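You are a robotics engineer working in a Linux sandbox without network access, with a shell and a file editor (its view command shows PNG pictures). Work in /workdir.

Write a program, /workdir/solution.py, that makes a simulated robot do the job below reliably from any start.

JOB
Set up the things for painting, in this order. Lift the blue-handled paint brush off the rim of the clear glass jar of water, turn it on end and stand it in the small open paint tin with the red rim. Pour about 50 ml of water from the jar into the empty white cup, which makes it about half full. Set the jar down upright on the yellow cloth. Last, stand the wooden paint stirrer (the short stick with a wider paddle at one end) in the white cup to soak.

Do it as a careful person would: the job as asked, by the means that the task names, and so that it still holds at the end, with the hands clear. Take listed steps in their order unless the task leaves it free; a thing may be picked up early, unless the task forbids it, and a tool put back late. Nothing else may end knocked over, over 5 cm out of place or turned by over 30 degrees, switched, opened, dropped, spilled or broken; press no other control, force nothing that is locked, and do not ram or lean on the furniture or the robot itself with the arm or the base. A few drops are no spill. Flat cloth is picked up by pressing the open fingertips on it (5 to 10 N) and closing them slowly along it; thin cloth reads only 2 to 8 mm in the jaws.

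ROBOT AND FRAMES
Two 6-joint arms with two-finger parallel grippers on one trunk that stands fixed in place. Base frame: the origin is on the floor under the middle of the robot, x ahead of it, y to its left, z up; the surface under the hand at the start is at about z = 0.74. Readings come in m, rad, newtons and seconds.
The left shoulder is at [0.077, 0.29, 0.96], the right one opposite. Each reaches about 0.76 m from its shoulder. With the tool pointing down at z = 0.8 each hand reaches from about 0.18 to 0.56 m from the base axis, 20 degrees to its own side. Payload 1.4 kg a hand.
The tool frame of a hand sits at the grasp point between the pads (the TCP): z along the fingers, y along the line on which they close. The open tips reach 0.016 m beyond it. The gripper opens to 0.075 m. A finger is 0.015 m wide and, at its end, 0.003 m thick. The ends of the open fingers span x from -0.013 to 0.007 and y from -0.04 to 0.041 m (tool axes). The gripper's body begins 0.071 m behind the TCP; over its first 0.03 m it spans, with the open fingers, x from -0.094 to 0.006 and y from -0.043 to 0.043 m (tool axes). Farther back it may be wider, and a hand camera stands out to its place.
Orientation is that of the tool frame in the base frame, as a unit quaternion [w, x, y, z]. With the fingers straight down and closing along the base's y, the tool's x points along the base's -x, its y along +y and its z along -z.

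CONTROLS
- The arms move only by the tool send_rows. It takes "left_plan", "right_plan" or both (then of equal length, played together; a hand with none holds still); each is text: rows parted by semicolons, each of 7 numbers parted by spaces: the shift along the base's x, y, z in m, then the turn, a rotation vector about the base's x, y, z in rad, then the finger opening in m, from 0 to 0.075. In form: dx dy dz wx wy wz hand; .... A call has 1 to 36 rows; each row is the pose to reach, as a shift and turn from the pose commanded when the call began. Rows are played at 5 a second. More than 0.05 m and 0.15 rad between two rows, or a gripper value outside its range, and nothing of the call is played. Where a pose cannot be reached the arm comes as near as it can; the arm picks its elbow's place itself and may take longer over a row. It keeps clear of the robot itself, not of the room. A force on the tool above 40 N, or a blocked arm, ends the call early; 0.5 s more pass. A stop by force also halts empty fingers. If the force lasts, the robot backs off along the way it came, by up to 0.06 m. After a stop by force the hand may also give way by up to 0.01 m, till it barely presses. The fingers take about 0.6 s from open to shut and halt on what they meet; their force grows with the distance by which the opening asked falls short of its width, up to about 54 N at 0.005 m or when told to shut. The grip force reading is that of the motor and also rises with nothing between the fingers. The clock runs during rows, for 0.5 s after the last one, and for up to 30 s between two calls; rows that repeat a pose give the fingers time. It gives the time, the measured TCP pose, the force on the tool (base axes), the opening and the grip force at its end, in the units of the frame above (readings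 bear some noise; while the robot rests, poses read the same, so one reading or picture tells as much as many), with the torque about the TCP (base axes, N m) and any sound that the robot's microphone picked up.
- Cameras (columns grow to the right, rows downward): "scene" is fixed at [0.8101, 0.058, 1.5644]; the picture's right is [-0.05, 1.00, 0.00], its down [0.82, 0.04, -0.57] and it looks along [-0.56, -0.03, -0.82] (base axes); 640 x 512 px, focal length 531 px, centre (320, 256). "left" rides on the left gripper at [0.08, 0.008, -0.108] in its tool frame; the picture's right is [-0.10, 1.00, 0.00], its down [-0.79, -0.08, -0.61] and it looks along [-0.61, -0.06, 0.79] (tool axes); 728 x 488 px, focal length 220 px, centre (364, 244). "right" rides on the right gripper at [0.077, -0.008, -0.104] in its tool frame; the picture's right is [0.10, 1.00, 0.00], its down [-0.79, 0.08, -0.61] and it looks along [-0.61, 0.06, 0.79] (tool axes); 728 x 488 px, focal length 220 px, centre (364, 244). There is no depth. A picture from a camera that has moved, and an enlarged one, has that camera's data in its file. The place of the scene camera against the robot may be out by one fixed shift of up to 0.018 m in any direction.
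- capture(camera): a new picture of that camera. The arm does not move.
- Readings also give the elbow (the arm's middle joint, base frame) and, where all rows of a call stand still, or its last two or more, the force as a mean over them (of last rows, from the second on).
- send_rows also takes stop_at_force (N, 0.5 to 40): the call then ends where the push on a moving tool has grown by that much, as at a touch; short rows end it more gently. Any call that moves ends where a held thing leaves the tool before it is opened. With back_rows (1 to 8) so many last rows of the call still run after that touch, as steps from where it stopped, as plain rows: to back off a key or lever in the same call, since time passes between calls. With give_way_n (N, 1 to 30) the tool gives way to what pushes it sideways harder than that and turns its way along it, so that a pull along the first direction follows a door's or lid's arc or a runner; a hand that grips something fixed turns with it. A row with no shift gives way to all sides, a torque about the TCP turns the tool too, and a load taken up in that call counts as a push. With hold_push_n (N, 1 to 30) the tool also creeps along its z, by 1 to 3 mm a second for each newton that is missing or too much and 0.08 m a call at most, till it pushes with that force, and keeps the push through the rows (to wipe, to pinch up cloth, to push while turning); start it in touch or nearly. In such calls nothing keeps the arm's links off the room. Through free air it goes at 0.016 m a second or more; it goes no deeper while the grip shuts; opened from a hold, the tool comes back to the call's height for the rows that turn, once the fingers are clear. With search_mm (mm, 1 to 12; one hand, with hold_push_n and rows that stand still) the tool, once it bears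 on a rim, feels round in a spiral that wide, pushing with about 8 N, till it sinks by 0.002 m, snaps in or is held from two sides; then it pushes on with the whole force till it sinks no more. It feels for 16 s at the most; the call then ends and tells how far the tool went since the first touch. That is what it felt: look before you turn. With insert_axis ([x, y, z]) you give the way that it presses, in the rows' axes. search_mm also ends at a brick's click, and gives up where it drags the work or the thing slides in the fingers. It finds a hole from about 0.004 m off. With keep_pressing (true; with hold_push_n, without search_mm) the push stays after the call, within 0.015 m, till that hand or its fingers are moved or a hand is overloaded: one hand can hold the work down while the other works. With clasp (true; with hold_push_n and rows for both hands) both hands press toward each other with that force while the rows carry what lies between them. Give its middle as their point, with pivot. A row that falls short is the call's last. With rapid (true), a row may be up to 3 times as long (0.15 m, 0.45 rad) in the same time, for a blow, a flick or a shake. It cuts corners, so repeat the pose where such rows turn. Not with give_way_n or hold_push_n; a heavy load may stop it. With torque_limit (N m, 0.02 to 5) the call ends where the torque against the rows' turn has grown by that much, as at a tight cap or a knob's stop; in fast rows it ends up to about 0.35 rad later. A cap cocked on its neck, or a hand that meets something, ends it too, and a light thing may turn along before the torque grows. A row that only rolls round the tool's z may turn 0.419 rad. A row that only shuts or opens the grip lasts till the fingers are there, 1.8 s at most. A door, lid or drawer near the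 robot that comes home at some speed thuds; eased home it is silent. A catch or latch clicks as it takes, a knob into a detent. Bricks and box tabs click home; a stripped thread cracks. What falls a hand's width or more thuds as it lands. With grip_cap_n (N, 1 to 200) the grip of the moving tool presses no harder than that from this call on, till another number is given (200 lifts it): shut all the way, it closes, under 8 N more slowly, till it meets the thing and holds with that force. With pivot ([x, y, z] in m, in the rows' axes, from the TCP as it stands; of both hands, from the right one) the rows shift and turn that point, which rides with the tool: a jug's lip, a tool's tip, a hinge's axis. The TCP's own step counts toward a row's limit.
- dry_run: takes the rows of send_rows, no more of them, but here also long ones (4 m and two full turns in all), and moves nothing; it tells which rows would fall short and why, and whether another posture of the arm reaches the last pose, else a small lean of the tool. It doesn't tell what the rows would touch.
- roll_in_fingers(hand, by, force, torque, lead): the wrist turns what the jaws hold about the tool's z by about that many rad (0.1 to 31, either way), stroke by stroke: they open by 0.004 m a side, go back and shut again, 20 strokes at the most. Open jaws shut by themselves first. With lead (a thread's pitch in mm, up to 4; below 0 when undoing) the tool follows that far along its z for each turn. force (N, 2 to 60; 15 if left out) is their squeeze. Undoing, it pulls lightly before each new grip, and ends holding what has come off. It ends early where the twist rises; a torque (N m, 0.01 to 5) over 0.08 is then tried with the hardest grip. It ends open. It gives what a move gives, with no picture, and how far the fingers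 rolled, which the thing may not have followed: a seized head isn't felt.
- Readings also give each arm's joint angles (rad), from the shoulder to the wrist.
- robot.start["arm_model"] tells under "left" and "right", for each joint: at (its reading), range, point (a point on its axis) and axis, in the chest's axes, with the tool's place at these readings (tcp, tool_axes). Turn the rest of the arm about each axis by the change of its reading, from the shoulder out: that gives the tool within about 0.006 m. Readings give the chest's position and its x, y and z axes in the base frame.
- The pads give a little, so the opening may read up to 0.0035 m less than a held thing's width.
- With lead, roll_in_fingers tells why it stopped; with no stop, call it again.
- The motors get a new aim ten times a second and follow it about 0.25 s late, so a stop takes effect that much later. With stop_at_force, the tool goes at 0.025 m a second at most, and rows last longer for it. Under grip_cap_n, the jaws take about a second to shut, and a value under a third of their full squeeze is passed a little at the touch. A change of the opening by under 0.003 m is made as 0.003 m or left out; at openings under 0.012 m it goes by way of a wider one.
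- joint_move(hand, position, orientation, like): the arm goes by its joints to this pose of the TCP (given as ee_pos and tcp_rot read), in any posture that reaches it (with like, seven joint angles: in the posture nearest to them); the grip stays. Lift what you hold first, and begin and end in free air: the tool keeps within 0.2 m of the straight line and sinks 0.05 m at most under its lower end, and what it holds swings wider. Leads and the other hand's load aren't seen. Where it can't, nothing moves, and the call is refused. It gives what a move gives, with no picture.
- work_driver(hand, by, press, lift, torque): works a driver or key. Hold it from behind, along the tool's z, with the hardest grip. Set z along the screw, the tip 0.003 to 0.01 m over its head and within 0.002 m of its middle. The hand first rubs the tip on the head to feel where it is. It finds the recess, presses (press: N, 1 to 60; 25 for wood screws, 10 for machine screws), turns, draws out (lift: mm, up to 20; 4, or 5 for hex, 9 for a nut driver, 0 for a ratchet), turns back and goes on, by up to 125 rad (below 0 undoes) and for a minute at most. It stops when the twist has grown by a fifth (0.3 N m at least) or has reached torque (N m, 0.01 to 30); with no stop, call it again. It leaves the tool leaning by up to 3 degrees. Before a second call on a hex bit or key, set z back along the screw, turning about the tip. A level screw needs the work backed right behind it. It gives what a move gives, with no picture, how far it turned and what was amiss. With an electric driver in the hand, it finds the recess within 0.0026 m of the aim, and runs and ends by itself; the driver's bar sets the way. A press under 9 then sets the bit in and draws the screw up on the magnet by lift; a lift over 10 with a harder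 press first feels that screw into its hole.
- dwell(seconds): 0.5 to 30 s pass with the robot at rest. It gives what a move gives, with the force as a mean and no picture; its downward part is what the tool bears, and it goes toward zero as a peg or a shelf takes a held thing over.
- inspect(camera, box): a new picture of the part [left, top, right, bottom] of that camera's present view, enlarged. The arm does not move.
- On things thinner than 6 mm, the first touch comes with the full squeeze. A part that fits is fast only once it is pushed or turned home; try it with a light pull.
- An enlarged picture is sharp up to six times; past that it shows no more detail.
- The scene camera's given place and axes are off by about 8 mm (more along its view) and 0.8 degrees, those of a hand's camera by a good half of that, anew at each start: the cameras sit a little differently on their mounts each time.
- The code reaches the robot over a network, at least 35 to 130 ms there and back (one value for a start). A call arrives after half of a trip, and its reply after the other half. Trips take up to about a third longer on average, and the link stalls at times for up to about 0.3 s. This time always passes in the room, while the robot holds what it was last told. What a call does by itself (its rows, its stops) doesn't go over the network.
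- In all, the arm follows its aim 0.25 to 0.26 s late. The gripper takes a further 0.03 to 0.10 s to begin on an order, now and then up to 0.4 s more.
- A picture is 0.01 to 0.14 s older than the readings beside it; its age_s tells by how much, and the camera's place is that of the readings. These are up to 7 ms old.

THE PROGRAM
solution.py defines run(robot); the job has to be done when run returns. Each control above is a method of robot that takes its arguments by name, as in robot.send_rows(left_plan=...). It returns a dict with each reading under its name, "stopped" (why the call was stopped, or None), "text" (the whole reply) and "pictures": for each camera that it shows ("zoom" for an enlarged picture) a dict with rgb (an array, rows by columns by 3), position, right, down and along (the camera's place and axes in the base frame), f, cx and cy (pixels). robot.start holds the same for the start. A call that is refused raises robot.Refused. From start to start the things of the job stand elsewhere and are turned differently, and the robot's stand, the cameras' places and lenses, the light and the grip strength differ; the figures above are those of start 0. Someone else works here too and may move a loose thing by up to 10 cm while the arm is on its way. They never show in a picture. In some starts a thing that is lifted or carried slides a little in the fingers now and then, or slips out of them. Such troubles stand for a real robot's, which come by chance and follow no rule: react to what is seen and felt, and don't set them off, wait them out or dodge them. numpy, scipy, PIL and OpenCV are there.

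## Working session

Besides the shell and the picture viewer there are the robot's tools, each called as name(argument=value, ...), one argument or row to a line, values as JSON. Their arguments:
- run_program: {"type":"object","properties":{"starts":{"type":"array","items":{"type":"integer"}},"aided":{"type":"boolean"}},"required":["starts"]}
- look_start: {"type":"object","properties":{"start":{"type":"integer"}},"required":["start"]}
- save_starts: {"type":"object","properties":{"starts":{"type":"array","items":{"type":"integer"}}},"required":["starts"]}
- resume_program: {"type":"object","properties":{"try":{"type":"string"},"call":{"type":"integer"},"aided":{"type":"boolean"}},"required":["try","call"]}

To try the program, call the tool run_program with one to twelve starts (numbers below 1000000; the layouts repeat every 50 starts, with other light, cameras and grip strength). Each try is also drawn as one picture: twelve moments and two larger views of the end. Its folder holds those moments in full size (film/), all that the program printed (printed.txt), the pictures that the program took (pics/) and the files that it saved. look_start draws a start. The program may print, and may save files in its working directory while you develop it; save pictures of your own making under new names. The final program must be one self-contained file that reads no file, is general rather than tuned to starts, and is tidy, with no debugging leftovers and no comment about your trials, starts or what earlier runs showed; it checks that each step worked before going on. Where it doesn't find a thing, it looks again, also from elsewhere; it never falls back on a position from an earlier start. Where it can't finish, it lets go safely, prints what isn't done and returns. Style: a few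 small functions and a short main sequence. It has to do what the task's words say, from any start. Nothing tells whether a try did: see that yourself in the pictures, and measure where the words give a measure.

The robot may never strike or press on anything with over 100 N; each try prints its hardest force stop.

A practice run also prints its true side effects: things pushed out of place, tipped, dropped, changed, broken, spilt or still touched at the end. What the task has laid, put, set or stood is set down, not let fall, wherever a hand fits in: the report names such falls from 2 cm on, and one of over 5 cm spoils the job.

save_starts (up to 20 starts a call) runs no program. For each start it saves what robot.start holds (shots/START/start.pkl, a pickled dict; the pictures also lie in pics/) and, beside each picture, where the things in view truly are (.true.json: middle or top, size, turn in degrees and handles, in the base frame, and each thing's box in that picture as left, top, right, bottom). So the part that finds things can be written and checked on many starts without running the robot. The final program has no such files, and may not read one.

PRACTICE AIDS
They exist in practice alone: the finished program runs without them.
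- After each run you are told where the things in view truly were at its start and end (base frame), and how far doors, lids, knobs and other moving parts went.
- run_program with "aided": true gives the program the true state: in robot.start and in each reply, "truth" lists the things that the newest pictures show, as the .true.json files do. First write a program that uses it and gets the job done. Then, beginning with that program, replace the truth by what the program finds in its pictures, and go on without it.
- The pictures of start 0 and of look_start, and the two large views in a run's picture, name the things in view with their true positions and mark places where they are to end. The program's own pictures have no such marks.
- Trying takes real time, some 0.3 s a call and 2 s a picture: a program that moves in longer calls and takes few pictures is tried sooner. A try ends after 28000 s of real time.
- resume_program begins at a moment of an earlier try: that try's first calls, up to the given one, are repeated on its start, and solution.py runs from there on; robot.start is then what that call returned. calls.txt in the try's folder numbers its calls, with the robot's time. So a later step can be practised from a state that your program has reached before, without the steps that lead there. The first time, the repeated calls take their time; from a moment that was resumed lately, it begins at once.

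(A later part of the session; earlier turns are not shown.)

```bash
cd /workdir/dev && cat parts/40_rig.py parts/50_outline.py parts/60_bench.py
```

```text
# ---------------------------------------------------------------- calibration

ARM_DOUBT = np.r_[0.02, 0.02, 0.02, 0.05, 0.04, 0.04,           # joint zeros
                  0.008, 0.005, 0.004, 0.006, 0.014, 0.002,     # base pose
                  0.005, 0.005, 0.007, 0.008, 0.008, 0.008]     # camera pose
SCENE_DOUBT = np.r_[[0.015] * 3, [0.014] * 3]


class Rig:
    """Both arms and the three cameras, brought into one frame."""

    def __init__(self, robot):
        self.robot = robot
        self.arms = [Arm(robot, 'left'), Arm(robot, 'right')]
        self.pictures = dict(robot.start['pictures'])
        self.casts = {name: colour_cast(View(picture, stated_pose(picture)))
                      for name, picture in self.pictures.items()}
        self.scene_errors = np.zeros(6)
        self.bench_view = None
        self.sightings = []

    def other(self, arm):
        return self.arms[1 - self.arms.index(arm)]

    def camera_pose(self, arm=None):
        if arm:
            return arm.pose() @ arm.mount()
        return stated_pose(self.pictures['scene']) @ nudge(self.scene_errors)

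    def faces(self, arm, point):
        """Whether a point lies in the field of a hand's camera; the scene camera always counts."""
        x, y, z = apply(inv(self.camera_pose(arm)), [point])[0]
        return not arm or (abs(x) < 1.6 * z and abs(y) < 1.1 * z)

    def look(self, arm=None, at=None, size=0.1):
        """A picture from a hand's or the scene camera, enlarged round a point if one is given."""
        name, pose = arm.name if arm else 'scene', self.camera_pose(arm)
        if at is None:
            picture = self.robot.capture(camera=name)['pictures'][name]
        else:
            whole = View(self.pictures[name], pose)
            full = np.array(whole.rgb.shape[1::-1])
            pixels = whole.lens[0, 0] * size / max((at - whole.eye) @ pose[:3, 2], 0.05)
            box = full * np.clip(pixels / full[1], 1 / 6, 0.95)
            corner = np.clip(whole.project(at) - box / 2, 0, full - box)
            picture = self.robot.inspect(camera=name, box=[int(v) for v in (*corner, *(corner + box))])['pictures']['zoom']
        return View(picture, pose, self.casts[name])

    def sight(self, arm):
        """Keeps a picture of the bench from where the hand is now."""
        view = self.look(arm)
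        for centres, radii in bodies(arm, with_camera=False)[:2]:
            view.hide(centres, radii + 0.003)
        self.sightings.append({'arm': arm, 'joints': arm.bent(), 'view': view})

    def adopt(self, errors):
        self.arms[0].errors, self.arms[1].errors, self.scene_errors = np.split(errors, [18, 36])
        self.bench_view.pose = self.camera_pose()
        for arm in self.arms:
            own = [sighting for sighting in self.sightings if sighting['arm'] is arm]
            joints = np.array([sighting['joints'] for sighting in own]) + arm.errors[:6]
            for sighting, pose in zip(own, chain(arm.base(), joints)[-1] @ arm.mount()):
                sighting['view'].pose = pose

    def refit(self, reach, within, only=None):
        """Matches the sightings to the scene picture and fits all errors to the matches."""
        reference = grain(self.bench_view)
        for sighting in only or self.sightings:
            pairs = agreeing(match_grain(sighting['view'], reference, reach), within)
            sighting['pixels'] = sighting['view'].project(pairs[:, 0]), self.bench_view.project(pairs[:, 1])
        doubt = np.r_[ARM_DOUBT, ARM_DOUBT, SCENE_DOUBT]

        def misfit(errors):
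            self.adopt(errors)
            pixels = np.concatenate([(s['view'].project(self.bench_view.ground(s['pixels'][1])) - s['pixels'][0]).ravel()
                                     for s in self.sightings])
            return np.r_[pixels / (1 + pixels ** 2) ** 0.25 / 2, errors / doubt]

        start = np.r_[self.arms[0].errors, self.arms[1].errors, self.scene_errors]
        fit = least_squares(misfit, start, x_scale=doubt, max_nfev=25, ftol=1e-4)
        self.adopt(fit.x)
        return np.median(abs(fit.fun[:-len(doubt)])) * 2

    def matched(self, arm):
        return sum(len(s['pixels'][0]) >= 25 for s in self.sightings if s['arm'] is arm)


PARK = np.array([-0.1, -0.5, 1.85, 1.3, 0, 0])
SURVEY = np.array([[0.03, -0.06, 2.23, 0.72, -0.81, 0.5], [0.16, 0.16, 1.83, 1.28, 0.19, 1.9],
                   [0.54, 0.78, 0.89, 1.28, -0.41, 1.01], [0.61, 0.69, 1.22, 1.33, 0.71, -0.4],
                   [1.35, 0.43, 1.73, 1.28, 0.76, -1.26], [0.81, 0.23, 2.03, 0.84, 0.6, -1.54],
                   [1.2, 0.0, 2.44, -0.43, 0.17, -1.8], [0.68, -0.72, 2.46, 0.79, -0.22, -1.87]])


def calibrate(rig):
    """Shows the bench to each hand's camera from several postures and fits the rig to it."""
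    for arm in rig.arms:
        arm.follow([PARK * arm.mirror()])
    rig.bench_view = rig.look()
    for arm in rig.arms:
        for joints in [*SURVEY, PARK]:
            arm.follow([joints * arm.mirror()])
            rig.sight(arm)
    for reach, within in ((45, 0.006), (16, 0.004), (5, 0.002)):
        misfit = rig.refit(reach, within)
    if misfit > 1 or min(rig.matched(arm) for arm in rig.arms) < 4:
        raise Trouble('the cameras could not be calibrated on the bench')


# ---------------------------------------------------------------- outlines
#
# A thing's pose has its origin at the foot (for a stick: the working end) and its z along the
# thing. Its outline is a list of edges: points, directions and tone. The points are given along
# the thing's axis, across the line of sight, and toward the camera. The directions lead out of
# the tone; for a 'line', which may be light or dark, they run along it.

def arc(radius, height, middle, half, tone, outward=1):
    """Part of a circle about the axis; angles are degrees from the side that faces the camera."""
    angle = rad(np.linspace(middle - half, middle + half, half // 6))
    out = np.c_[0 * angle, np.sin(angle), np.cos(angle)]
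    normals = outward * (out - np.cos(angle)[:, None] * X) * [0.7, 1, 0.7]
    return radius * out + height * X, np.cross(X, out) if tone == 'line' else normals, tone


def flanks(foot, head, count, tone, vague=1):
    """Both sides between two (radius, height) pairs; vague ones are felt for in longer steps."""
    radius, height = np.linspace(foot, head, count).T
    sign = np.repeat([1, -1], count)
    points = np.c_[np.tile(height, 2), np.tile(radius, 2) * sign, 0 * sign]
    return points, np.outer(vague * sign, X if tone == 'line' else Y), tone


def end(height, half, outward, tone):
    across = np.linspace(-half, half, 5)
    return np.outer(across, Y) + height * X, np.tile(outward * X, (5, 1)), tone


class Shape:
    """A vessel, or a stick if the colour of its handle is given."""

    def __init__(self, name, radius, length, detail, enough, edges, sure=None, colour=None, mass=0.0, slope=0.0):
        self.name, self.radius, self.length, self.edges, self.colour = name, radius, length, edges, colour
        self.detail, self.enough = detail, enough       # size of its finest feature; score that counts as found
        self.sure = sure or enough                      # the same at a new place, where it may be a lookalike
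        self.slope = slope                              # by which a stick lies toward its thinner end
        self.mass, self.least_width = mass, 0.003 if colour else 1.7 * radius
        angle, height = grid(rad(np.arange(0, 360, 120 if colour else 45)), np.linspace(0, length, 9 if colour else 4))
        self.skin = np.c_[radius * np.cos(angle), radius * np.sin(angle), height]

    def middle(self, pose):
        return pose[..., :3, 3] + pose[..., :3, 2] * self.length / 2

    def distance(self, pose, points):
        local = apply(inv(pose), points)
        out = np.hypot(local[..., 0], local[..., 1]) - self.radius
        over = abs(local[..., 2] - self.length / 2) - self.length / 2
        return np.hypot(np.maximum(out, 0), np.maximum(over, 0)) + np.minimum(np.maximum(out, over), 0)


CUP = Shape('cup', 0.027, 0.060, detail=0.002, enough=0.6, sure=0.68, edges=[
    arc(0.027, 0.060, 180, 90, 'bright'), arc(0.0195, 0.0, 0, 65, 'white'),
    flanks((0.0205, 0.008), (0.0265, 0.055), 7, 'white')])
TIN = Shape('tin', 0.028, 0.045, detail=0.0015, enough=0.55, edges=[
    arc(0.028, 0.045, 180, 120, 'red'), arc(0.0253, 0.045, 0, 80, 'red', -1), arc(0.0253, 0.045, 0, 60, 'white'),
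    arc(0.0255, 0.040, 180, 60, 'red', -1), arc(0.0267, 0.004, 0, 50, 'red')])
JAR = Shape('jar', 0.032, 0.085, detail=0.0018, enough=0.45, mass=0.3, edges=[
    arc(0.0274, 0.085, 0, 175, 'line'), arc(0.0305, 0.003, 0, 80, 'line'), flanks((0.0315, 0.008), (0.0318, 0.068), 9, 'line'),
    arc(0.0295, 0.003, 0, 60, 'water'), flanks((0.0295, 0.006), (0.0295, 0.03), 4, 'water')])
BRUSH = Shape('brush', 0.008, 0.158, detail=0.0025, enough=0.55, colour='blue', slope=rad(0.8), edges=[
    flanks((0.006, 0.054), (0.0045, 0.154), 12, 'blue'), end(0.050, 0.003, -1, 'blue'), end(0.158, 0.002, 1, 'blue'),
    flanks((0.007, 0.008), (0.007, 0.042), 4, 'pale', vague=3), end(0.0, 0.003, -1, 'pale')])
STIRRER = Shape('stirrer', 0.005, 0.122, detail=0.002, enough=0.58, sure=0.65, colour='wood', edges=[
    flanks((0.004, 0.030), (0.004, 0.118), 11, 'wood'), flanks((0.007, 0.003), (0.007, 0.021), 4, 'wood'),
    end(0.0, 0.003, -1, 'wood'), end(0.122, 0.002, 1, 'wood')])
HANDLE = {stick: Shape(stick.name, stick.radius, stick.length, stick.detail, enough, [
    flanks((0.0045, stick.length - 0.05), (0.0042, stick.length - 0.004), 9, stick.colour),
    end(stick.length, 0.002, 1, stick.colour)]) for stick, enough in ((BRUSH, 0.75), (STIRRER, 0.45))}


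def fits(view, edges, poses, step):
    """For each pose, how well the picture shows the edges (-1 to 1), and what part of them it could show."""
    pixels = step * view.lens[0, 0] / max(np.median(view.depth(poses[:, :3, 3])), 0.08)
    images = {tone: blur(view.tones[tone], max(0.55 * pixels, 0.5)) for _, _, tone in edges}
    total = np.zeros((2, len(poses)))
    for part in (slice(first, first + 3000) for first in range(0, len(poses), 3000)):
        feet, axes = poses[part, :3, 3], poses[part, :3, 2]
        across = unit(np.cross(view.eye - feet, axes))
        bases = np.stack([axes, across, np.cross(axes, across)], 1)
        for points, directions, tone in edges:
            inside, outside = (view.project(feet[:, None] + (points + sign * step * directions) @ bases) for sign in (-1, 1))
            if tone == 'line':
                dx, dy = np.moveaxis(unit(outside - inside), 2, 0)
                rise = 2.5 * (pick(images[tone], (inside + outside) / 2) * np.dstack([dx ** 2 - dy ** 2, 2 * dx * dy])).sum(2)
            else:
                rise = 1.3 * (pick(images[tone], inside) - pick(images[tone], outside))
            seen = pick(view.open, inside) * pick(view.open, outside)
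            total[:, part] += (np.tanh(rise) * seen).sum(1), seen.sum(1)
    return total / sum(len(points) for points, _, _ in edges)


def best_of(views, edges, poses, step):
    """The order of the poses, from the one that fits all views best."""
    return np.argsort(-sum(view.weight * fits(view, edges, poses, step)[0] for view in views))


def scatter(count, spread):
    return np.random.default_rng(0).uniform(-1, 1, (count, 6)) * spread


def refine(views, shape, pose, about, spread):
    """Shifts and turns a pose, in the frame about and by up to spread, till it fits the views best."""
    for count, size, step, keep in ((9000, 1, 1.2, 1), (2000, 0.3, 0.8, 5), (1000, 0.1, 0.6, 20)):
        moves = size * scatter(count, spread)
        best = best_of(views, shape.edges, about @ nudge(moves) @ inv(about) @ pose, step * shape.detail)
        move = nudge(moves[best[:keep]].mean(0))
        pose, about = about @ move @ inv(about) @ pose, about @ move
    return pose


def certainty(views, shape, pose):
    """How well the views, each allowed to be a little out, show the thing; and how much of it they could."""
    poses = nudge(scatter(400, [0.003] * 3 + [0] * 3)) @ pose
    results = [fits(view, shape.edges, poses, 0.7 * shape.detail) for view in views]
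    totals, seen = np.transpose([result[:, result[0].argmax()] for result in results])
    weights = [view.weight for view in views]
    return totals @ weights / (seen @ weights + 1e-6) * min(seen.sum() / 0.6, 1), seen.sum()


def propped(views, shape, pose):
    """Fits a stick anew, at any slope, within the plane in which the view that shows it best sees it."""
    eye = max(views, key=lambda view: certainty([view], shape, pose)[0]).eye
    middle = shape.middle(pose)
    pose = refine(views, shape, pose, pointing(middle, pose[:3, 2], eye - middle), [0.05, 0.002, 0.045, 0.03, 0.6, 0])
    pose = refine(views, shape, pose, pose @ slide(z=shape.length / 2), [0.006, 0.006, 0.01, 0.08, 0.08, 0])
    return pointing(pose[:3, 3], pose[:3, 2], Z)


def lying(shape, middles, headings):
    """Poses of a stick that lies on something level, with x pointing up."""
    return frame(middles) @ (spin(2, headings) @ spin(1, -np.pi / 2 - shape.slope) @ slide(z=-shape.length / 2))


def candidates(views, shape, heights, area):
    """Poses in an area of the plan, with a stick's middle or a vessel's foot at these heights."""
    if not shape.colour:
        return frame(PLAN[area & (np.indices(area.shape).sum(0) % 2 == 0)])
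    middles = []
    for height in heights:
        places, thin, seen = PLAN + height * Z, 0, 0.5
        for view in views:
            coloured = view.sample(np.minimum(view.tones[shape.colour], 1.5) * view.open, places)
            thin += view.weight ** 0.5 * cv2.morphologyEx(coloured, cv2.MORPH_TOPHAT, np.ones((15, 15)))
            seen += view.weight ** 0.5 * view.sample(view.open, places)
        thin = (thin / seen * area)[::2, ::2]
        middles += list(places[::2, ::2][thin >= max(0.15, np.sort(thin, None)[-1500])])
    return lying(shape, np.reshape(middles, (-1, 1, 3)), rad(np.arange(0, 360, 3))).reshape(-1, 4, 4)


def likeliest(views, shape, poses, count):
    """Those of the poses, well apart, at which the views look most like the thing."""
    if not len(poses):
        return poses
    totals, seen = sum(view.weight * fits(view, shape.edges, poses, 1.2 * shape.detail) for view in views)
    order, middles, chosen = np.argsort(-totals / (seen + 0.7)), shape.middle(poses), []
    while len(order) and len(chosen) < count:
        chosen.append(order[0])
        order = order[np.linalg.norm(middles - middles[order[0]], axis=1)[order] > 0.035]
    return poses[chosen]


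# ---------------------------------------------------------------- the things on the bench

HEADINGS = rad(np.arange(0, 360, 15))
LOOKOUTS = SURVEY[[1, 3, 5]]
IN_REACH = (abs(PLAN[..., 0] - 0.46) < 0.32) & (abs(PLAN[..., 1]) < 0.48)


class Bench:
    """Where the things are, as last seen."""

    def __init__(self, rig):
        self.rig = rig
        self.places = {}
        self.cloth = None
        self.blocked = []       # tool poses on the way to which a hand has met something
        self.readings, self.poured = [], 0      # of the water in the jar; millilitres in the cup
        self.clutter = np.ones(PLAN.shape[:2], np.float32)      # distance to the nearest other object

    def all_places(self):
        held = [(arm.held[0], arm.held_pose()) for arm in self.rig.arms if arm.held]
        return list(self.places.items()) + held

    def views(self, shape=None, point=None, size=None):
        """Pictures round a point from all cameras that face it, with what may hide the shape marked."""
        views = []
        for eye in [None] + self.rig.arms:
            if point is None or self.rig.faces(eye, point):
                view = self.rig.look(eye, point, size)
                far = 9 if point is None else np.linalg.norm(point - view.eye)
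                for centres, radii in [body for arm in self.rig.arms for body in bodies(arm, arm is not eye)]:
                    if np.linalg.norm(centres - view.eye, axis=1).min() < far:
                        view.hide(centres, radii + 0.001)
                for other, pose in self.all_places():
                    if other is not shape and np.linalg.norm(other.middle(pose) - view.eye) < far - 0.01:
                        view.hide(apply(pose, other.skin), 0.001)
                view.weight = np.clip(0.25 / far, 0.5, 1) ** 2 if eye else 1
                views.append(view)
        return views

    def close_views(self, shape, pose):
        return self.views(shape, shape.middle(pose), 0.07 + 0.85 * shape.length)

    def close_look(self, shape, pose):
        """The best fit of a resting thing near a pose, with its certainty and how much of it was in view."""
        views, middle = self.close_views(shape, pose), pose @ slide(z=shape.length / 2)

        def rated(fit):
            score, seen = certainty(views, shape, fit)
            return fit, score * (apply(fit, shape.skin)[:, 2].min() > BENCH - 0.01), seen

        def witnesses(fit):
            return sum(certainty([view], shape, fit)[0] > 0.4 for view in views)

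        if not shape.colour:
            return rated(refine(views, shape, pose, middle, [0.03, 0.03, 0, 0, 0, 0]))
        same, flipped = (rated(refine(views, shape, middle @ spin(0, turn) @ inv(middle) @ pose, middle,
                                      [0, 0.012, 0.05, 0.1, 0, 0])) for turn in (0, np.pi))
        best = flipped if flipped[1] * min(flipped[2] / (same[2] + 1e-6), 1) > same[1] + 0.05 else same
        if 0.2 < best[1] < 0.75:
            slanted = [rated(propped(views, shape, fit[0])) for fit in (same, flipped)]
            better = [fit for fit in slanted if fit[1] > best[1] + 0.12 and witnesses(fit[0]) > 1]
            best = max(better, key=lambda fit: fit[1] * fit[2], default=best)
        return best

    def search(self, shape, around):
        """Looks for a thing round a point, or everywhere, then closely at the likeliest places; tells whether it is found."""
        area = IN_REACH if around is None else np.linalg.norm((PLAN - around)[..., :2], axis=-1) < 0.14
        if not shape.colour:
            area = area & (self.distance(PLAN, [shape, BRUSH, STIRRER]) > 0.015)
        views = self.views(shape, around, 0.36)
        heights = (JAR.length + 0.006, 0.03, 0.006) if shape is BRUSH else (0.004,)
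        poses = likeliest(views, shape, candidates(views, shape, heights, area), 4)
        pose, score, _ = max((self.close_look(shape, pose) for pose in poses), key=lambda fit: fit[1], default=(None, 0, 0))
        if score >= shape.sure:
            self.places[shape] = pose
        return score >= shape.sure

    def still_there(self, shape):
        """Whether a thing is seen about where it was, and how much of that place is in view."""
        pose, score, seen = self.close_look(shape, self.places[shape])
        if score >= shape.enough:
            self.places[shape] = pose
        return score >= shape.enough, seen

    def outlooks(self, point=None):
        """Stops as the hands are, then with a full hand out of the way to a point, then with free hands at other posts."""
        yield
        for arm in self.rig.arms:
            if arm.held and point is not None:
                uncover(self, arm, point)
                yield
        for joints in [PARK, *LOOKOUTS]:
            for arm in self.rig.arms:
                if not arm.held and go_to_post(self, arm, joints):
                    yield
                    park(self, arm)

    def find(self, shape):
        """Finds a thing that stands or lies on the bench, wherever it has got to."""
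        known = shape in self.places
        point = shape.middle(self.places[shape]) if known else None
        for _ in self.outlooks(point):
            if (known and (self.still_there(shape)[0] or self.search(shape, point))) or self.search(shape, None):
                return self.places[shape]
        raise Trouble(f'the {shape.name} is not to be seen')

    def confirm(self, shape):
        """The place of a thing, looked at once more just before the hand gets there."""
        last = self.places[shape]
        found, seen = self.still_there(shape)
        found = found or (not shape.colour and self.search(shape, shape.middle(last)))
        shift, turn = np.linalg.norm(gap(last, self.places[shape]), axis=1)
        if shift > 0.015 or turn > rad(12) or (not found and seen > 0.4):
            raise Retry(f'the {shape.name} is not where it was')
        return self.places[shape]

    def find_cloth(self):
        """Notes places on the cloth, and how far each is from the cloth's edge."""
        yellow = np.zeros(PLAN.shape[:2], bool)
        for _ in self.outlooks(self.cloth and self.cloth[0].mean(0)):
            for view in self.views():
                yellow |= (view.sample(blur(view.tones['yellow'], 1), PLAN) > 1) & view.overlooks(PLAN, 2.5)
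            inset = CELL * cv2.distanceTransform(np.pad(yellow, 1).astype(np.uint8), cv2.DIST_L2, 5)[1:-1, 1:-1]
            if inset.max() > 0.06:
                good = inset[::10, ::10] > 0.048
                self.cloth = PLAN[::10, ::10][good], inset[::10, ::10][good]
                return
        raise Trouble('the cloth is not to be seen')

    def from_cloth(self, points):
        spots, insets = self.cloth
        return (np.linalg.norm((points[..., None, :] - spots)[..., :2], axis=-1) - insets).min(-1)

    def on_cloth(self, place):
        """Whether what can be seen of the bench all round a place for the jar is yellow."""
        ring = apply(frame(place[:3, 3]) @ spin(2, HEADINGS), [1.25 * JAR.radius * X])
        views = self.views(None, place[:3, 3], 0.16)
        yellow = np.any([view.sample(blur(view.tones['yellow'], 1), ring) > 0.7 for view in views], 0)
        seen = np.any([view.sample(cv2.erode(view.open, np.ones((15, 15))), ring) > 0.9 for view in views], 0)
        return (seen & ~yellow).sum() <= 0.15 * seen.sum()

    def map_clutter(self):
        """Notes where most views show something other than bare bench, cloth or the things of the job."""
        level, (votes, voters) = PLAN + 0.022 * Z, np.zeros((2, *PLAN.shape[:2]))
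        views = [self.rig.look()] + [sighting.pop('view') for sighting in self.rig.sightings]
        while views:
            view = views.pop()
            for shape, pose in self.places.items():
                view.hide(apply(pose, shape.skin), 0.003)
            seen = (view.sample(view.open, level) > 0.99) & view.overlooks(level)
            voters += seen
            votes += seen & (view.sample(np.maximum(bare_bench(view), view.tones['yellow'] > 1), level) > 0.99)
        free = (votes >= 0.28 * voters) | (PLAN[..., 0] < 0.27)
        for shape, pose in self.places.items():
            free |= shape.distance(pose, level) < 0.012
        free = cv2.morphologyEx(free.astype(np.uint8), cv2.MORPH_CLOSE, np.ones((11, 11)))
        self.clutter = CELL * cv2.distanceTransform(free, cv2.DIST_L2, 5)

    def distance(self, points, spare):
        """From points to the nearest thing; other objects are taken to be as high as the tin."""
        i, j = np.moveaxis(np.clip(cell_of(points), 0, np.array(self.clutter.shape) - 1).astype(int), -1, 0)
        nearest = np.hypot(self.clutter[i, j], np.maximum(points[..., 2] - BENCH - TIN.length, 0))
        for shape, pose in self.places.items():
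            if shape not in spare:
                nearest = np.minimum(nearest, shape.distance(pose, points))
        return nearest
```

```bash
cd /workdir/dev && cat parts/70_plan.py parts/80_sticks.py
```

```text
# ---------------------------------------------------------------- planning
#
# Parts of the robot are balls (x, y, z, radius) in the frames of the tool and the links.

FINGER = np.array([(0.006, 0.015, 0.0015), (-0.012, 0.015, 0.0015), (0.005, 0.0, 0.003), (-0.02, 0.0, 0.003),
                   (0.002, -0.02, 0.006), (-0.034, -0.018, 0.006), (-0.002, -0.045, 0.01), (-0.05, -0.036, 0.008),
                   (-0.068, -0.047, 0.009), (-0.085, -0.057, 0.011)])     # x, z and half the thickness
PALM = np.array([(x, y, -0.08, 0.02) for x in (-0.078, -0.044, -0.01) for y in (-0.04, 0, 0.04)]
                + [(-0.044, 0, -0.115, 0.035), (-0.044, 0, -0.16, 0.04),
                   (0.087, 0, -0.118, 0.019), (0.05, 0, -0.125, 0.012), (0.02, 0, -0.13, 0.012)])
WRIST = np.array([(0, 0, 0, 0.045), (-0.06, 0, 0.074, 0.038)])
FOREARM = np.array([(0, 0, 0, 0.05), (-0.06, 0, 0.06, 0.04), (-0.06, 0, 0.12, 0.04), (-0.06, 0, 0.18, 0.04)])
UPPER_ARM = np.array([(0, 0, 0, 0.055), (0, 0, 0.08, 0.04), (0, 0, 0.16, 0.04)])
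TRUNK = np.array([(0.06, y, 0.89, 0.05) for y in (-0.3, 0.3)] + [(0, 0, z, 0.045) for z in np.arange(0.9, 1.4, 0.07)])
SIDEWAYS = 0.52     # tall things may stand farther out than this
AMPLE = 0.025       # a clearance that leaves nothing to be wished


def hand_balls(opening):
    x, z, half = FINGER.T
    return np.vstack([np.c_[x, side * (opening / 2 + half), z, half] for side in (-1, 1)] + [PALM])


def placed(*parts):
    """Centres and radii of balls, given as pairs of poses and the balls that ride on them."""
    return (np.concatenate([apply(pose, balls[:, :3]) for pose, balls in parts], -2),
            np.concatenate([balls[:, 3] for _, balls in parts]))


def bodies(arm, with_camera):
    """The arm as it stands, as groups of balls whose outlines cover it."""
    links, hand = arm.links(arm.joints), hand_balls(arm.width)
    groups = [(links[-1], balls) for balls in np.split(hand, [10, 20, 29, 31])[:4 + with_camera]]
    groups += [(links[3], WRIST), (links[2], FOREARM), (links[1], UPPER_ARM)]
    return [placed(group) for group in groups]


def apart(centres, radii, others, other_radii):
    """The least gap between two sets of balls."""
    squares = (centres ** 2).sum(-1)[..., None] + (others ** 2).sum(-1)[..., None, :] \
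        - 2 * centres @ np.swapaxes(others, -1, -2)
    return (np.sqrt(np.maximum(squares, 0)) - radii[:, None] - other_radii).min((-1, -2))


def from_beam(points):
    """From points to the beam that carries the arms."""
    return np.hypot(np.maximum(points[..., 0] - 0.16, 0), np.maximum(abs(points[..., 2] - 0.83) - 0.03, 0))


def room(bench, arm, joints, opening, held=None, spare=()):
    """The clearance of an arm, and of what it holds, from everything but the spared things."""
    links, stated, other = arm.links(joints), chain(arm.stated_base, joints), bench.rig.other(arm)
    parts = [(links[-1], hand_balls(opening)), (links[3], WRIST)]
    if held:
        parts.append((links[-1] @ held[1], np.c_[held[0].skin, np.full(len(held[0].skin), 0.002)]))
    centres, radii = placed(*parts)
    may_touch = np.where(radii < 0.007, AMPLE - 0.003, 0)
    nearest = np.min([bench.distance(centres, spare), centres[..., 2] - BENCH + may_touch, from_beam(centres),
                      np.maximum(SIDEWAYS - abs(centres[..., 1]), centres[..., 2] - 1.06)], 0) - radii
    read, read_radii = placed((stated[-1], hand_balls(opening)), (stated[3], WRIST))
    allowed = 2 * (from_beam(read) - read_radii - 0.01)      # the robot's own guard goes by its readings
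    idle = other.links(other.joints)
    robot = placed((idle[-1], hand_balls(other.opening)[[0, 9, 10, 19, 24, 29, 30, 31]]), (idle[3], WRIST),
                   (idle[2], FOREARM), (idle[1], UPPER_ARM), (np.eye(4), TRUNK))
    return np.min([nearest.min(-1), allowed.min(-1), apart(centres, radii, *robot) - 0.01,
                   apart(centres, radii, *placed((links[1], UPPER_ARM)))], 0)


def merit(bench, arm, tools, opening, held=None, spare=()):
    """The clearance at tool poses, counted up to what is ample and less near the joints' limits."""
    joints = arm.solve(tools)
    value = AMPLE * np.minimum(leeway(joints) / rad(18), 1)
    for tool in bench.blocked:
        value[np.linalg.norm(apply(tools - tool, PALM[:, :3]), axis=-1).max(-1) < 0.035] = -1
    reached = np.argwhere(value > 0)
    for first in range(0, len(reached), 2000):
        part = tuple(reached[first:first + 2000].T)
        own = held and (held[0], np.broadcast_to(held[1], tools.shape)[part])
        value[part] = np.minimum(value[part], room(bench, arm, joints[part], opening, own, spare))
    return value


def directness(arm, start, ends):
    """A small gain for those tool poses to which the straight way from a start stays within reach."""
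    middles = raised(between(start, ends, 7)[..., 1:-1, :, :], 0.06)
    return 0.012 * (leeway(arm.solve(middles)).min(-1) > 0)


def levelled(tools, grip):
    """The tool poses, turned just so that the thing in this grip is upright."""
    turn = Rotation.from_rotvec(np.arcsin(np.cross((tools @ grip)[:, :3, 2], Z))).as_matrix()
    return frame(tools[:, :3, 3], turn @ tools[:, :3, :3])


def ways(arm, goal, level):
    """Paths of joints to a pose, over the top at several heights; if level, the held thing stays upright."""
    start, home = arm.pose(), PARK * arm.mirror()
    climb = goal[2, 3] - start[2, 3]
    inward = unit((arm.base() - goal)[:3, 3] * (X + Y))
    for lift, (out, short), even in itertools.product((0, 0.03, 0.06, 0.1, 0.15), ((0, 0), (0.05, 0), (0, 0.035)), (0, 1)):
        up = slide(out, 0, lift + even * max(climb, 0)) @ start
        over = frame(short * inward) @ raised(goal, lift + even * max(-climb, 0))
        rise, sink = arm.solve(between(start, up, 8)), arm.solve(between(over, goal, 8))
        yield np.vstack([rise, arm.solve(between(up, over, 30)), sink])
        across = np.linspace(rise[-1], sink[0], 30)
        if not level:
            yield np.vstack([rise, across, sink])
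            yield np.vstack([rise, np.linspace(rise[-1], home, 20), np.linspace(home, sink[0], 20), sink])
        elif np.isfinite(across).all():
            yield np.vstack([rise, arm.solve(levelled(arm.links(across)[-1], arm.held[1])), sink])


def route(bench, arm, goal):
    """A short path of joints to a pose that keeps clear of everything, if there is one."""
    best, least = None, np.inf
    for path in ways(arm, goal, level=bool(arm.held) and arm.held[0] is JAR):
        if (leeway(path) > min(0, leeway(arm.joints) - 0.01)).all():
            clear = room(bench, arm, path, arm.opening, arm.held)
            steps = abs(np.diff(path, axis=0)).max(1)
            cost = steps @ (1 + (np.maximum(0.045 - clear[1:], 0) / 0.007) ** 2)
            if cost < least and clear.min() > min(0.006, clear[0], clear[-1]) - 0.002:
                best, least = path, cost
    return best


def travel(bench, arm, goal, speed=1.0):
    path = route(bench, arm, goal)
    if path is None:
        raise Awkward(f'the {arm.name} arm finds no clear way')
    arm.follow(path, speed)


def uncover(bench, arm, point):
    """Takes a hand, without tilting it, out of the scene camera's line of sight to a point."""
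    dx, dy, dz, turn = grid(span(0.15, 0.05), span(0.2, 0.04), [0, 0.05], rad(span(60, 30)))
    here, eye = arm.pose(), bench.rig.camera_pose()[:3, 3]
    tools = slide(dx, dy, dz) @ frame(here[:3, 3]) @ spin(2, turn) @ frame(turn=here[:3, :3])
    links = arm.links(np.nan_to_num(arm.solve(tools)))
    centres, radii = placed((links[-1], hand_balls(OPEN)), (links[-1], np.array([(0, 0, 0, 0.05)])),
                            (links[3], WRIST), (links[2], FOREARM))
    aside = (np.linalg.norm(np.cross(centres - eye, unit(point - eye)), axis=-1) - radii).min(1)
    value = np.minimum(aside, 0.045) - 0.05 * np.sqrt(dx ** 2 + dy ** 2 + dz ** 2 + (0.1 * turn) ** 2)
    clear = merit(bench, arm, tools, arm.width, arm.held) > 0.008
    for tool in tools[clear][np.argsort(-value[clear])][:5]:
        path = route(bench, arm, tool)
        if path is not None:
            return arm.follow(path, 0.6)


def go_to_post(bench, arm, joints):
    """Takes a free hand to a posture, if it is not there and can get there; tells whether it moved."""
    if abs(arm.joints - joints * arm.mirror()).max() < 0.05:
        return False
    path = route(bench, arm, arm.links(joints * arm.mirror())[-1])
    if path is not None:
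        arm.follow(path)
    return path is not None


def park(bench, arm):
    go_to_post(bench, arm, PARK)
# ---------------------------------------------------------------- picking up and putting down

RECOGNISED = 0.33       # the score from which a held thing counts as seen


def opening_for(shape):
    return 0.034 if shape.colour else OPEN


def approach(grasp):
    """The poses through which a hand goes to a grasp and lifts off from it."""
    return np.stack([backed(grasp, 0.08), backed(grasp, 0.04), grasp, raised(grasp, 0.04)], -3)


def pick_up(bench, arm, shape, grasp):
    """Goes to a thing, looks at it again from close by, grips it and lifts it."""
    planned = bench.places[shape]
    grasp = inv(planned) @ grasp
    park(bench, bench.rig.other(arm))
    arm.opening = opening_for(shape)
    travel(bench, arm, backed(planned @ grasp, 0.08))
    for distance, tolerance in ((0.046, 0.02), (0, 0.008)):
        tool = bench.confirm(shape) @ grasp
        on_bench = tool[2, 3] < BENCH + 0.02
        if arm.reach(raised(backed(tool, distance), 0.003 * on_bench), 0.4) > tolerance:
            bench.blocked.append(tool)
            let_go(arm, opening_for(shape))
            raise Retry(f'something is in the way to the {shape.name}')
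    if on_bench:
        arm.grip(0.02)
        arm.touch_down(0.012)
        arm.line(raised(arm.pose(), 0.002), 0.2)
    arm.grip(0)
    if not shape.least_width < arm.width < 2 * shape.radius + 0.005:
        let_go(arm, opening_for(shape))
        raise Retry(f'the fingers missed the {shape.name}')
    arm.held = shape, inv(arm.pose()) @ bench.places.pop(shape)
    arm.line(raised(arm.pose(), 0.04), 0.3)


def holder(bench, shape):
    return next((arm for arm in bench.rig.arms if arm.held and arm.held[0] is shape), None)


def check_grip(bench, arm, turning=True):
    """Looks whether the held thing has slid or turned in the fingers, notes how it sits, and tells how sure that is."""
    (shape, grip), tool = arm.held, arm.pose()
    views, options = bench.close_views(shape, tool @ grip), []
    turns = [(0.012, 0.35, 0.15), (0.024, 0.9, 0.2)] if shape.colour else [(0.012, 0.35, 0.07)]
    for shift, turn, doubt in [(0.002, 0, 0), (0.022, 0, 0.05)] + (turns if turning else []):
        pose = refine(views, shape, tool @ grip, tool, [shift, 0.001, shift, 0, turn, 0])
        options.append((certainty(views, shape, pose)[0], doubt, pose))
    score, _, pose = max(options, key=lambda option: option[0] - option[1])
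    if score >= RECOGNISED:
        arm.held = shape, inv(tool) @ pose
    return score


def tool_for(arm, pose):
    """Where the tool must be to bring the held thing to a pose."""
    return pose @ inv(arm.held[1])


def release(bench, arm, floor, drift=(0, 0, 0)):
    """Lowers the held thing till a floor at about this height bears it, and lets go."""
    shape = arm.held[0]
    if not arm.touch_down(0.05, drift):
        raise Retry(f'there is nothing under the {shape.name}')
    if shape is BRUSH and arm.held_pose()[2, 3] > floor + 0.003:
        arm.touch_down(0.02, drift)
    if shape is BRUSH:
        arm.reach(raised(arm.pose(), 0.003), 0.2)
    bench.places[shape] = raised(arm.held_pose(), floor - arm.held_pose()[2, 3])
    let_go(arm, opening_for(shape))


def let_go(arm, opening):
    """Opens the fingers and draws them back."""
    if arm.held:
        arm.grip(min(arm.width + 0.008, opening))
    arm.held = None
    arm.grip(opening)
    arm.line(backed(arm.pose(), 0.07), 0.4)


def hover(bench, arm, rest):
    travel(bench, arm, tool_for(arm, raised(rest, 0.04)), 0.6)
    check_grip(bench, arm)


def set_down(bench, arm, rest):
    """Puts the held thing down from where it hovers."""
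    arm.reach(tool_for(arm, raised(rest, 0.008)), 0.3)
    release(bench, arm, rest[2, 3])


def best_rest(bench, arm, held, start, spots, against):
    """The merit and pose of the best of these spots for a thing so held, coming from the tool pose start."""
    shape, grip = held
    which, heading = grid(np.argsort(against)[:40], HEADINGS)
    rests = lying(shape, spots[which] + 0.006 * Z, heading) if shape.colour else frame(spots[which]) @ spin(2, heading)
    tools = raised(rests, 0.012 * bool(shape.colour)) @ inv(grip)
    values = np.minimum(merit(bench, arm, approach(tools), opening_for(shape), spare=[shape]).min(1),
                        bench.distance(apply(rests, shape.skin), [shape]).min(1))
    ranks = values + (values > 0) * (directness(arm, start, tools) - against[which] * (values > 0.009))
    return values[ranks.argmax()], rests[ranks.argmax()]


def put_aside(bench, arm):
    """Puts the held thing down on a free part of the bench near the hand."""
    spots = PLAN[::25, ::25][IN_REACH[::25, ::25] & (PLAN[::25, ::25, 0] > 0.3)]
    spots = spots[np.minimum(bench.distance(spots, []), bench.from_cloth(spots)) > 0.06]
    against = 0.03 * np.linalg.norm((spots - arm.pose()[:3, 3])[:, :2], axis=1)
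    value, rest = best_rest(bench, arm, arm.held, arm.pose(), spots, against)
    if value <= 0:
        raise Trouble(f'there is no room to put the {arm.held[0].name} down')
    hover(bench, arm, rest)
    set_down(bench, arm, rest)


# ---------------------------------------------------------------- standing a stick in a vessel

# The top-heavy brush may tip out of the low tin as it leans over, so it is stood upright on its end: brought up to
# the wall and eased off it again. The stirrer leans across the cup. For each: the lean, how far off centre it
# passes the rim, and how it drifts outward as it sinks to the floor.
STANCE = {TIN: (0, 0.022, -0.16), CUP: (rad(24), 0.017, 0.15)}
VESSEL_FLOOR = 0.003


def stick_grasps(stick, place, backs, slants, rolls=(-20, -10, 0, 10, 20)):
    """Grasps this far from the handle's end, slanting toward the foot, and what counts against each."""
    back, slant, roll, flip = grid(backs, rad(slants), rad(rolls), [0, np.pi])
    tools = (place @ slide(z=stick.length - back) @ spin(2, roll) @ spin(1, -np.pi / 2 - slant)
             @ spin(2, flip) @ slide(0.003, 0, -0.004))
    sunk = np.maximum(BENCH + 0.001 - apply(tools, hand_balls(0.008)[[0, 1, 10, 11], :3])[..., 2].min(-1), 0)
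    against = np.where(sunk > 0, 0.008 * abs(slant) + 0.06 * roll ** 2, 0.004 * abs(slant - rad(30)) + 0.01 * abs(roll))
    return raised(tools, sunk), against + 0.1 * abs(back - 0.034)


def rated_grasps(bench, stick, place, backs, slants):
    """Merit, cost, arm and tool pose of each grasp of a stick that is in reach, best first."""
    tools, against = stick_grasps(stick, place, backs, slants)
    options = []
    for arm in bench.rig.arms:
        values = merit(bench, arm, approach(tools), opening_for(stick), spare=[stick]).min(1)
        options += [(value, cost, arm, tool) for value, cost, tool in zip(values, against, tools) if value > 0]
    return sorted(options, key=lambda option: option[1] - option[0])


def stances(vessel, place, heading, twist):
    """A stick over a vessel, at its rim, down in it, leaning a little above the floor, and on the floor."""
    last, off, _ = STANCE[vessel]
    lean = np.array([min(last, rad(15))] * 3 + [last] * 2)
    foot = np.array([vessel.length + 0.02, vessel.length, 0.018, 0.014, VESSEL_FLOOR])
    across = (foot - 0.5 * vessel.length) * np.tan(lean)
    across[3:] = off - (vessel.length - VESSEL_FLOOR) * np.tan(last)
    heading, twist = np.asarray(heading)[..., None], np.asarray(twist)[..., None]
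    return frame(place[:3, 3]) @ spin(2, heading) @ slide(across, 0, foot) @ spin(1, lean) @ spin(2, twist)


def best_stance(bench, arm, stick, grip, vessel):
    """The merit and poses of the best way to stand a stick so gripped in the vessel."""
    heading, twist = grid(HEADINGS, [0, np.pi])
    poses = stances(vessel, bench.places[vessel], heading, twist)
    tools = poses @ inv(grip)
    tools = np.concatenate([tools, backed(tools[:, -1:], 0.07)], 1)
    value = merit(bench, arm, tools, opening_for(stick), spare=[stick]).min(1)
    if JAR in bench.places:
        tips = apply(poses[:, -1], [stick.length * Z])[:, 0]
        away = sum(np.linalg.norm((tips - place)[:, :2], axis=1) * weight
                   for place, weight in ((bench.places[JAR][:3, 3], 1), (arm.base()[:3, 3], 0.5)))
        value -= 0.05 * (away.max() - away) * (value > 0.008)
    return value.max(), poses[value.argmax()]


def best_stick_grasp(bench, stick, vessel):
    """The merit, arm and grasp with which a stick is best picked up and stood in the vessel."""
    place, best = bench.places[stick], (-1, 0, None, None)
    for value, cost, arm, tool in rated_grasps(bench, stick, place, [0.014, 0.024, 0.034, 0.046], [-10, 0, 10, 20, 30, 40]):
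        if value - cost > best[0]:
            value = min(value, best_stance(bench, arm, stick, inv(tool) @ place, vessel)[0] + 0.003)
            best = max(best, (value - cost, value, arm, tool), key=lambda option: option[0])
    return best[1:]


def handiness(bench, stick, vessel, rests):
    """How well a stick could be picked up from each of these level poses and stood in the vessel."""
    grasps = inv(rests[0]) @ stick_grasps(stick, rests[0], [0.034], [10, 30], [0])[0]
    return np.max([np.minimum(merit(bench, arm, approach(rests @ grasp), opening_for(stick), spare=[stick]).min(1),
                              best_stance(bench, arm, stick, inv(grasp), vessel)[0])
                   for arm in bench.rig.arms for grasp in grasps], 0)


def best_shift(bench, stick, vessel):
    """An arm, a grasp and a handier resting place for a stick that cannot be taken as it lies."""
    place = bench.places[stick]
    middle = stick.middle(place)
    dx, dy, turn = grid(span(0.16, 0.04), span(0.2, 0.04), rad(span(90, 30)))
    middles = np.c_[dx + middle[0], dy + middle[1], np.full(len(dx), BENCH + 0.005)]
    rests = lying(stick, middles, turn + np.arctan2(-place[1, 2], -place[0, 2]))
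    skins = apply(rests, stick.skin)
    free = np.min([bench.distance(skins, [stick]), bench.from_cloth(skins), skins[..., 0] - 0.22], (0, 2)) > 0.03
    handy = np.where(free, handiness(bench, stick, vessel, rests), -1)
    rests, ways_off, handy = rests[handy > 0], np.hypot(dx, dy)[handy > 0], handy[handy > 0]
    best = (0, None, None, None)
    for value, cost, arm, tool in rated_grasps(bench, stick, place, np.arange(0.01, stick.length, 0.02), span(30, 15))[:12]:
        values = np.minimum(handy, merit(bench, arm, approach(rests @ inv(place) @ tool), opening_for(stick), spare=[stick]).min(1))
        values = np.minimum(values, value + 0.005) - 0.02 * ways_off
        if len(values) and values.max() > best[0]:
            best = values.max(), arm, tool, rests[values.argmax()]
    if not best[1]:
        raise Trouble(f'no hand can get at the {stick.name}')
    return best[1:]


def shift(bench, stick, vessel):
    """Lays a stick down where it can be taken by its handle."""
    arm, grasp, rest = best_shift(bench, stick, vessel)
    pick_up(bench, arm, stick, grasp)
    hover(bench, arm, rest)
    set_down(bench, arm, rest)


def put_in(bench, arm, vessel):
    """Turns the held stick on end, lowers it into the vessel, leans it over and lets go."""
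    (stick, grip), planned = arm.held, bench.places[vessel]
    value, poses = best_stance(bench, arm, stick, grip, vessel)
    if value <= 0:
        raise Awkward(f'the {stick.name} cannot be brought to the {vessel.name}')
    travel(bench, arm, tool_for(arm, raised(poses[0], 0.01)))
    poses = inv(planned) @ poses
    for pose in poses[:2]:
        if check_grip(bench, arm) < RECOGNISED:
            raise Awkward(f'the {stick.name} does not sit well in the fingers')
        if np.linalg.norm(gap(grip, arm.held[1])[1]) > rad(12):
            raise Retry(f'the {stick.name} has turned in the fingers')
        arm.reach(tool_for(arm, bench.confirm(vessel) @ pose), 0.3)
    down, leaning = bench.places[vessel] @ poses[2:4]
    arm.line(tool_for(arm, down), 0.25)
    arm.line(tool_for(arm, leaning), 0.2)
    outward = unit((stick.middle(leaning) - bench.places[vessel][:3, 3]) * (X + Y))
    release(bench, arm, BENCH + VESSEL_FLOOR, STANCE[vessel][2] * outward)
    park(bench, arm)


def stands_in(bench, stick, vessel):
    """Whether the stick is seen to rise out of the vessel; if so, notes how it leans."""
    place = frame(bench.find(vessel)[:3, 3])
    views = bench.views(stick, place[:3, 3] + stick.length / 2 * Z, 0.1 + stick.length)
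    heading, lean, off = grid(rad(np.arange(0, 360, 4)), rad(np.arange(0, 48, 2)), span(0.018, 0.006))
    poses = place @ spin(2, heading) @ slide(off, 0, 0.004) @ spin(1, lean)
    poses = poses[abs(off + vessel.length * np.tan(lean)) < vessel.radius]
    handle = HANDLE[stick]
    pose = poses[best_of(views, handle.edges, poses, 0.003)[0]]
    pose = refine(views, handle, pose, frame(stick.middle(pose)), [0.006, 0.006, 0.004, 0.08, 0.08, 0])
    stands = certainty(views, handle, pose)[0] >= handle.enough
    if stands:
        bench.places[stick] = pose
    return stands


def take_stick(bench, stick, vessel):
    """Picks a stick up so that it can be stood in the vessel, and tells with which arm."""
    bench.find(stick)
    value, arm, grasp = best_stick_grasp(bench, stick, vessel)
    if value < 0.008:
        shift(bench, stick, vessel)
        raise Retry(f'the {stick.name} had to be laid where it is easier to take')
    pick_up(bench, arm, stick, grasp)
    return arm


def stand_in(bench, stick, vessel):
    """Stands a stick in a vessel, from wherever it is."""
    arm = holder(bench, stick)
    if not arm and stick not in bench.places and stands_in(bench, stick, vessel):
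        return
    bench.find(vessel)
    put_in(bench, arm or take_stick(bench, stick, vessel), vessel)
    if not stands_in(bench, stick, vessel):
        del bench.places[stick]
        raise Retry(f'the {stick.name} has not stayed in the {vessel.name}')
```

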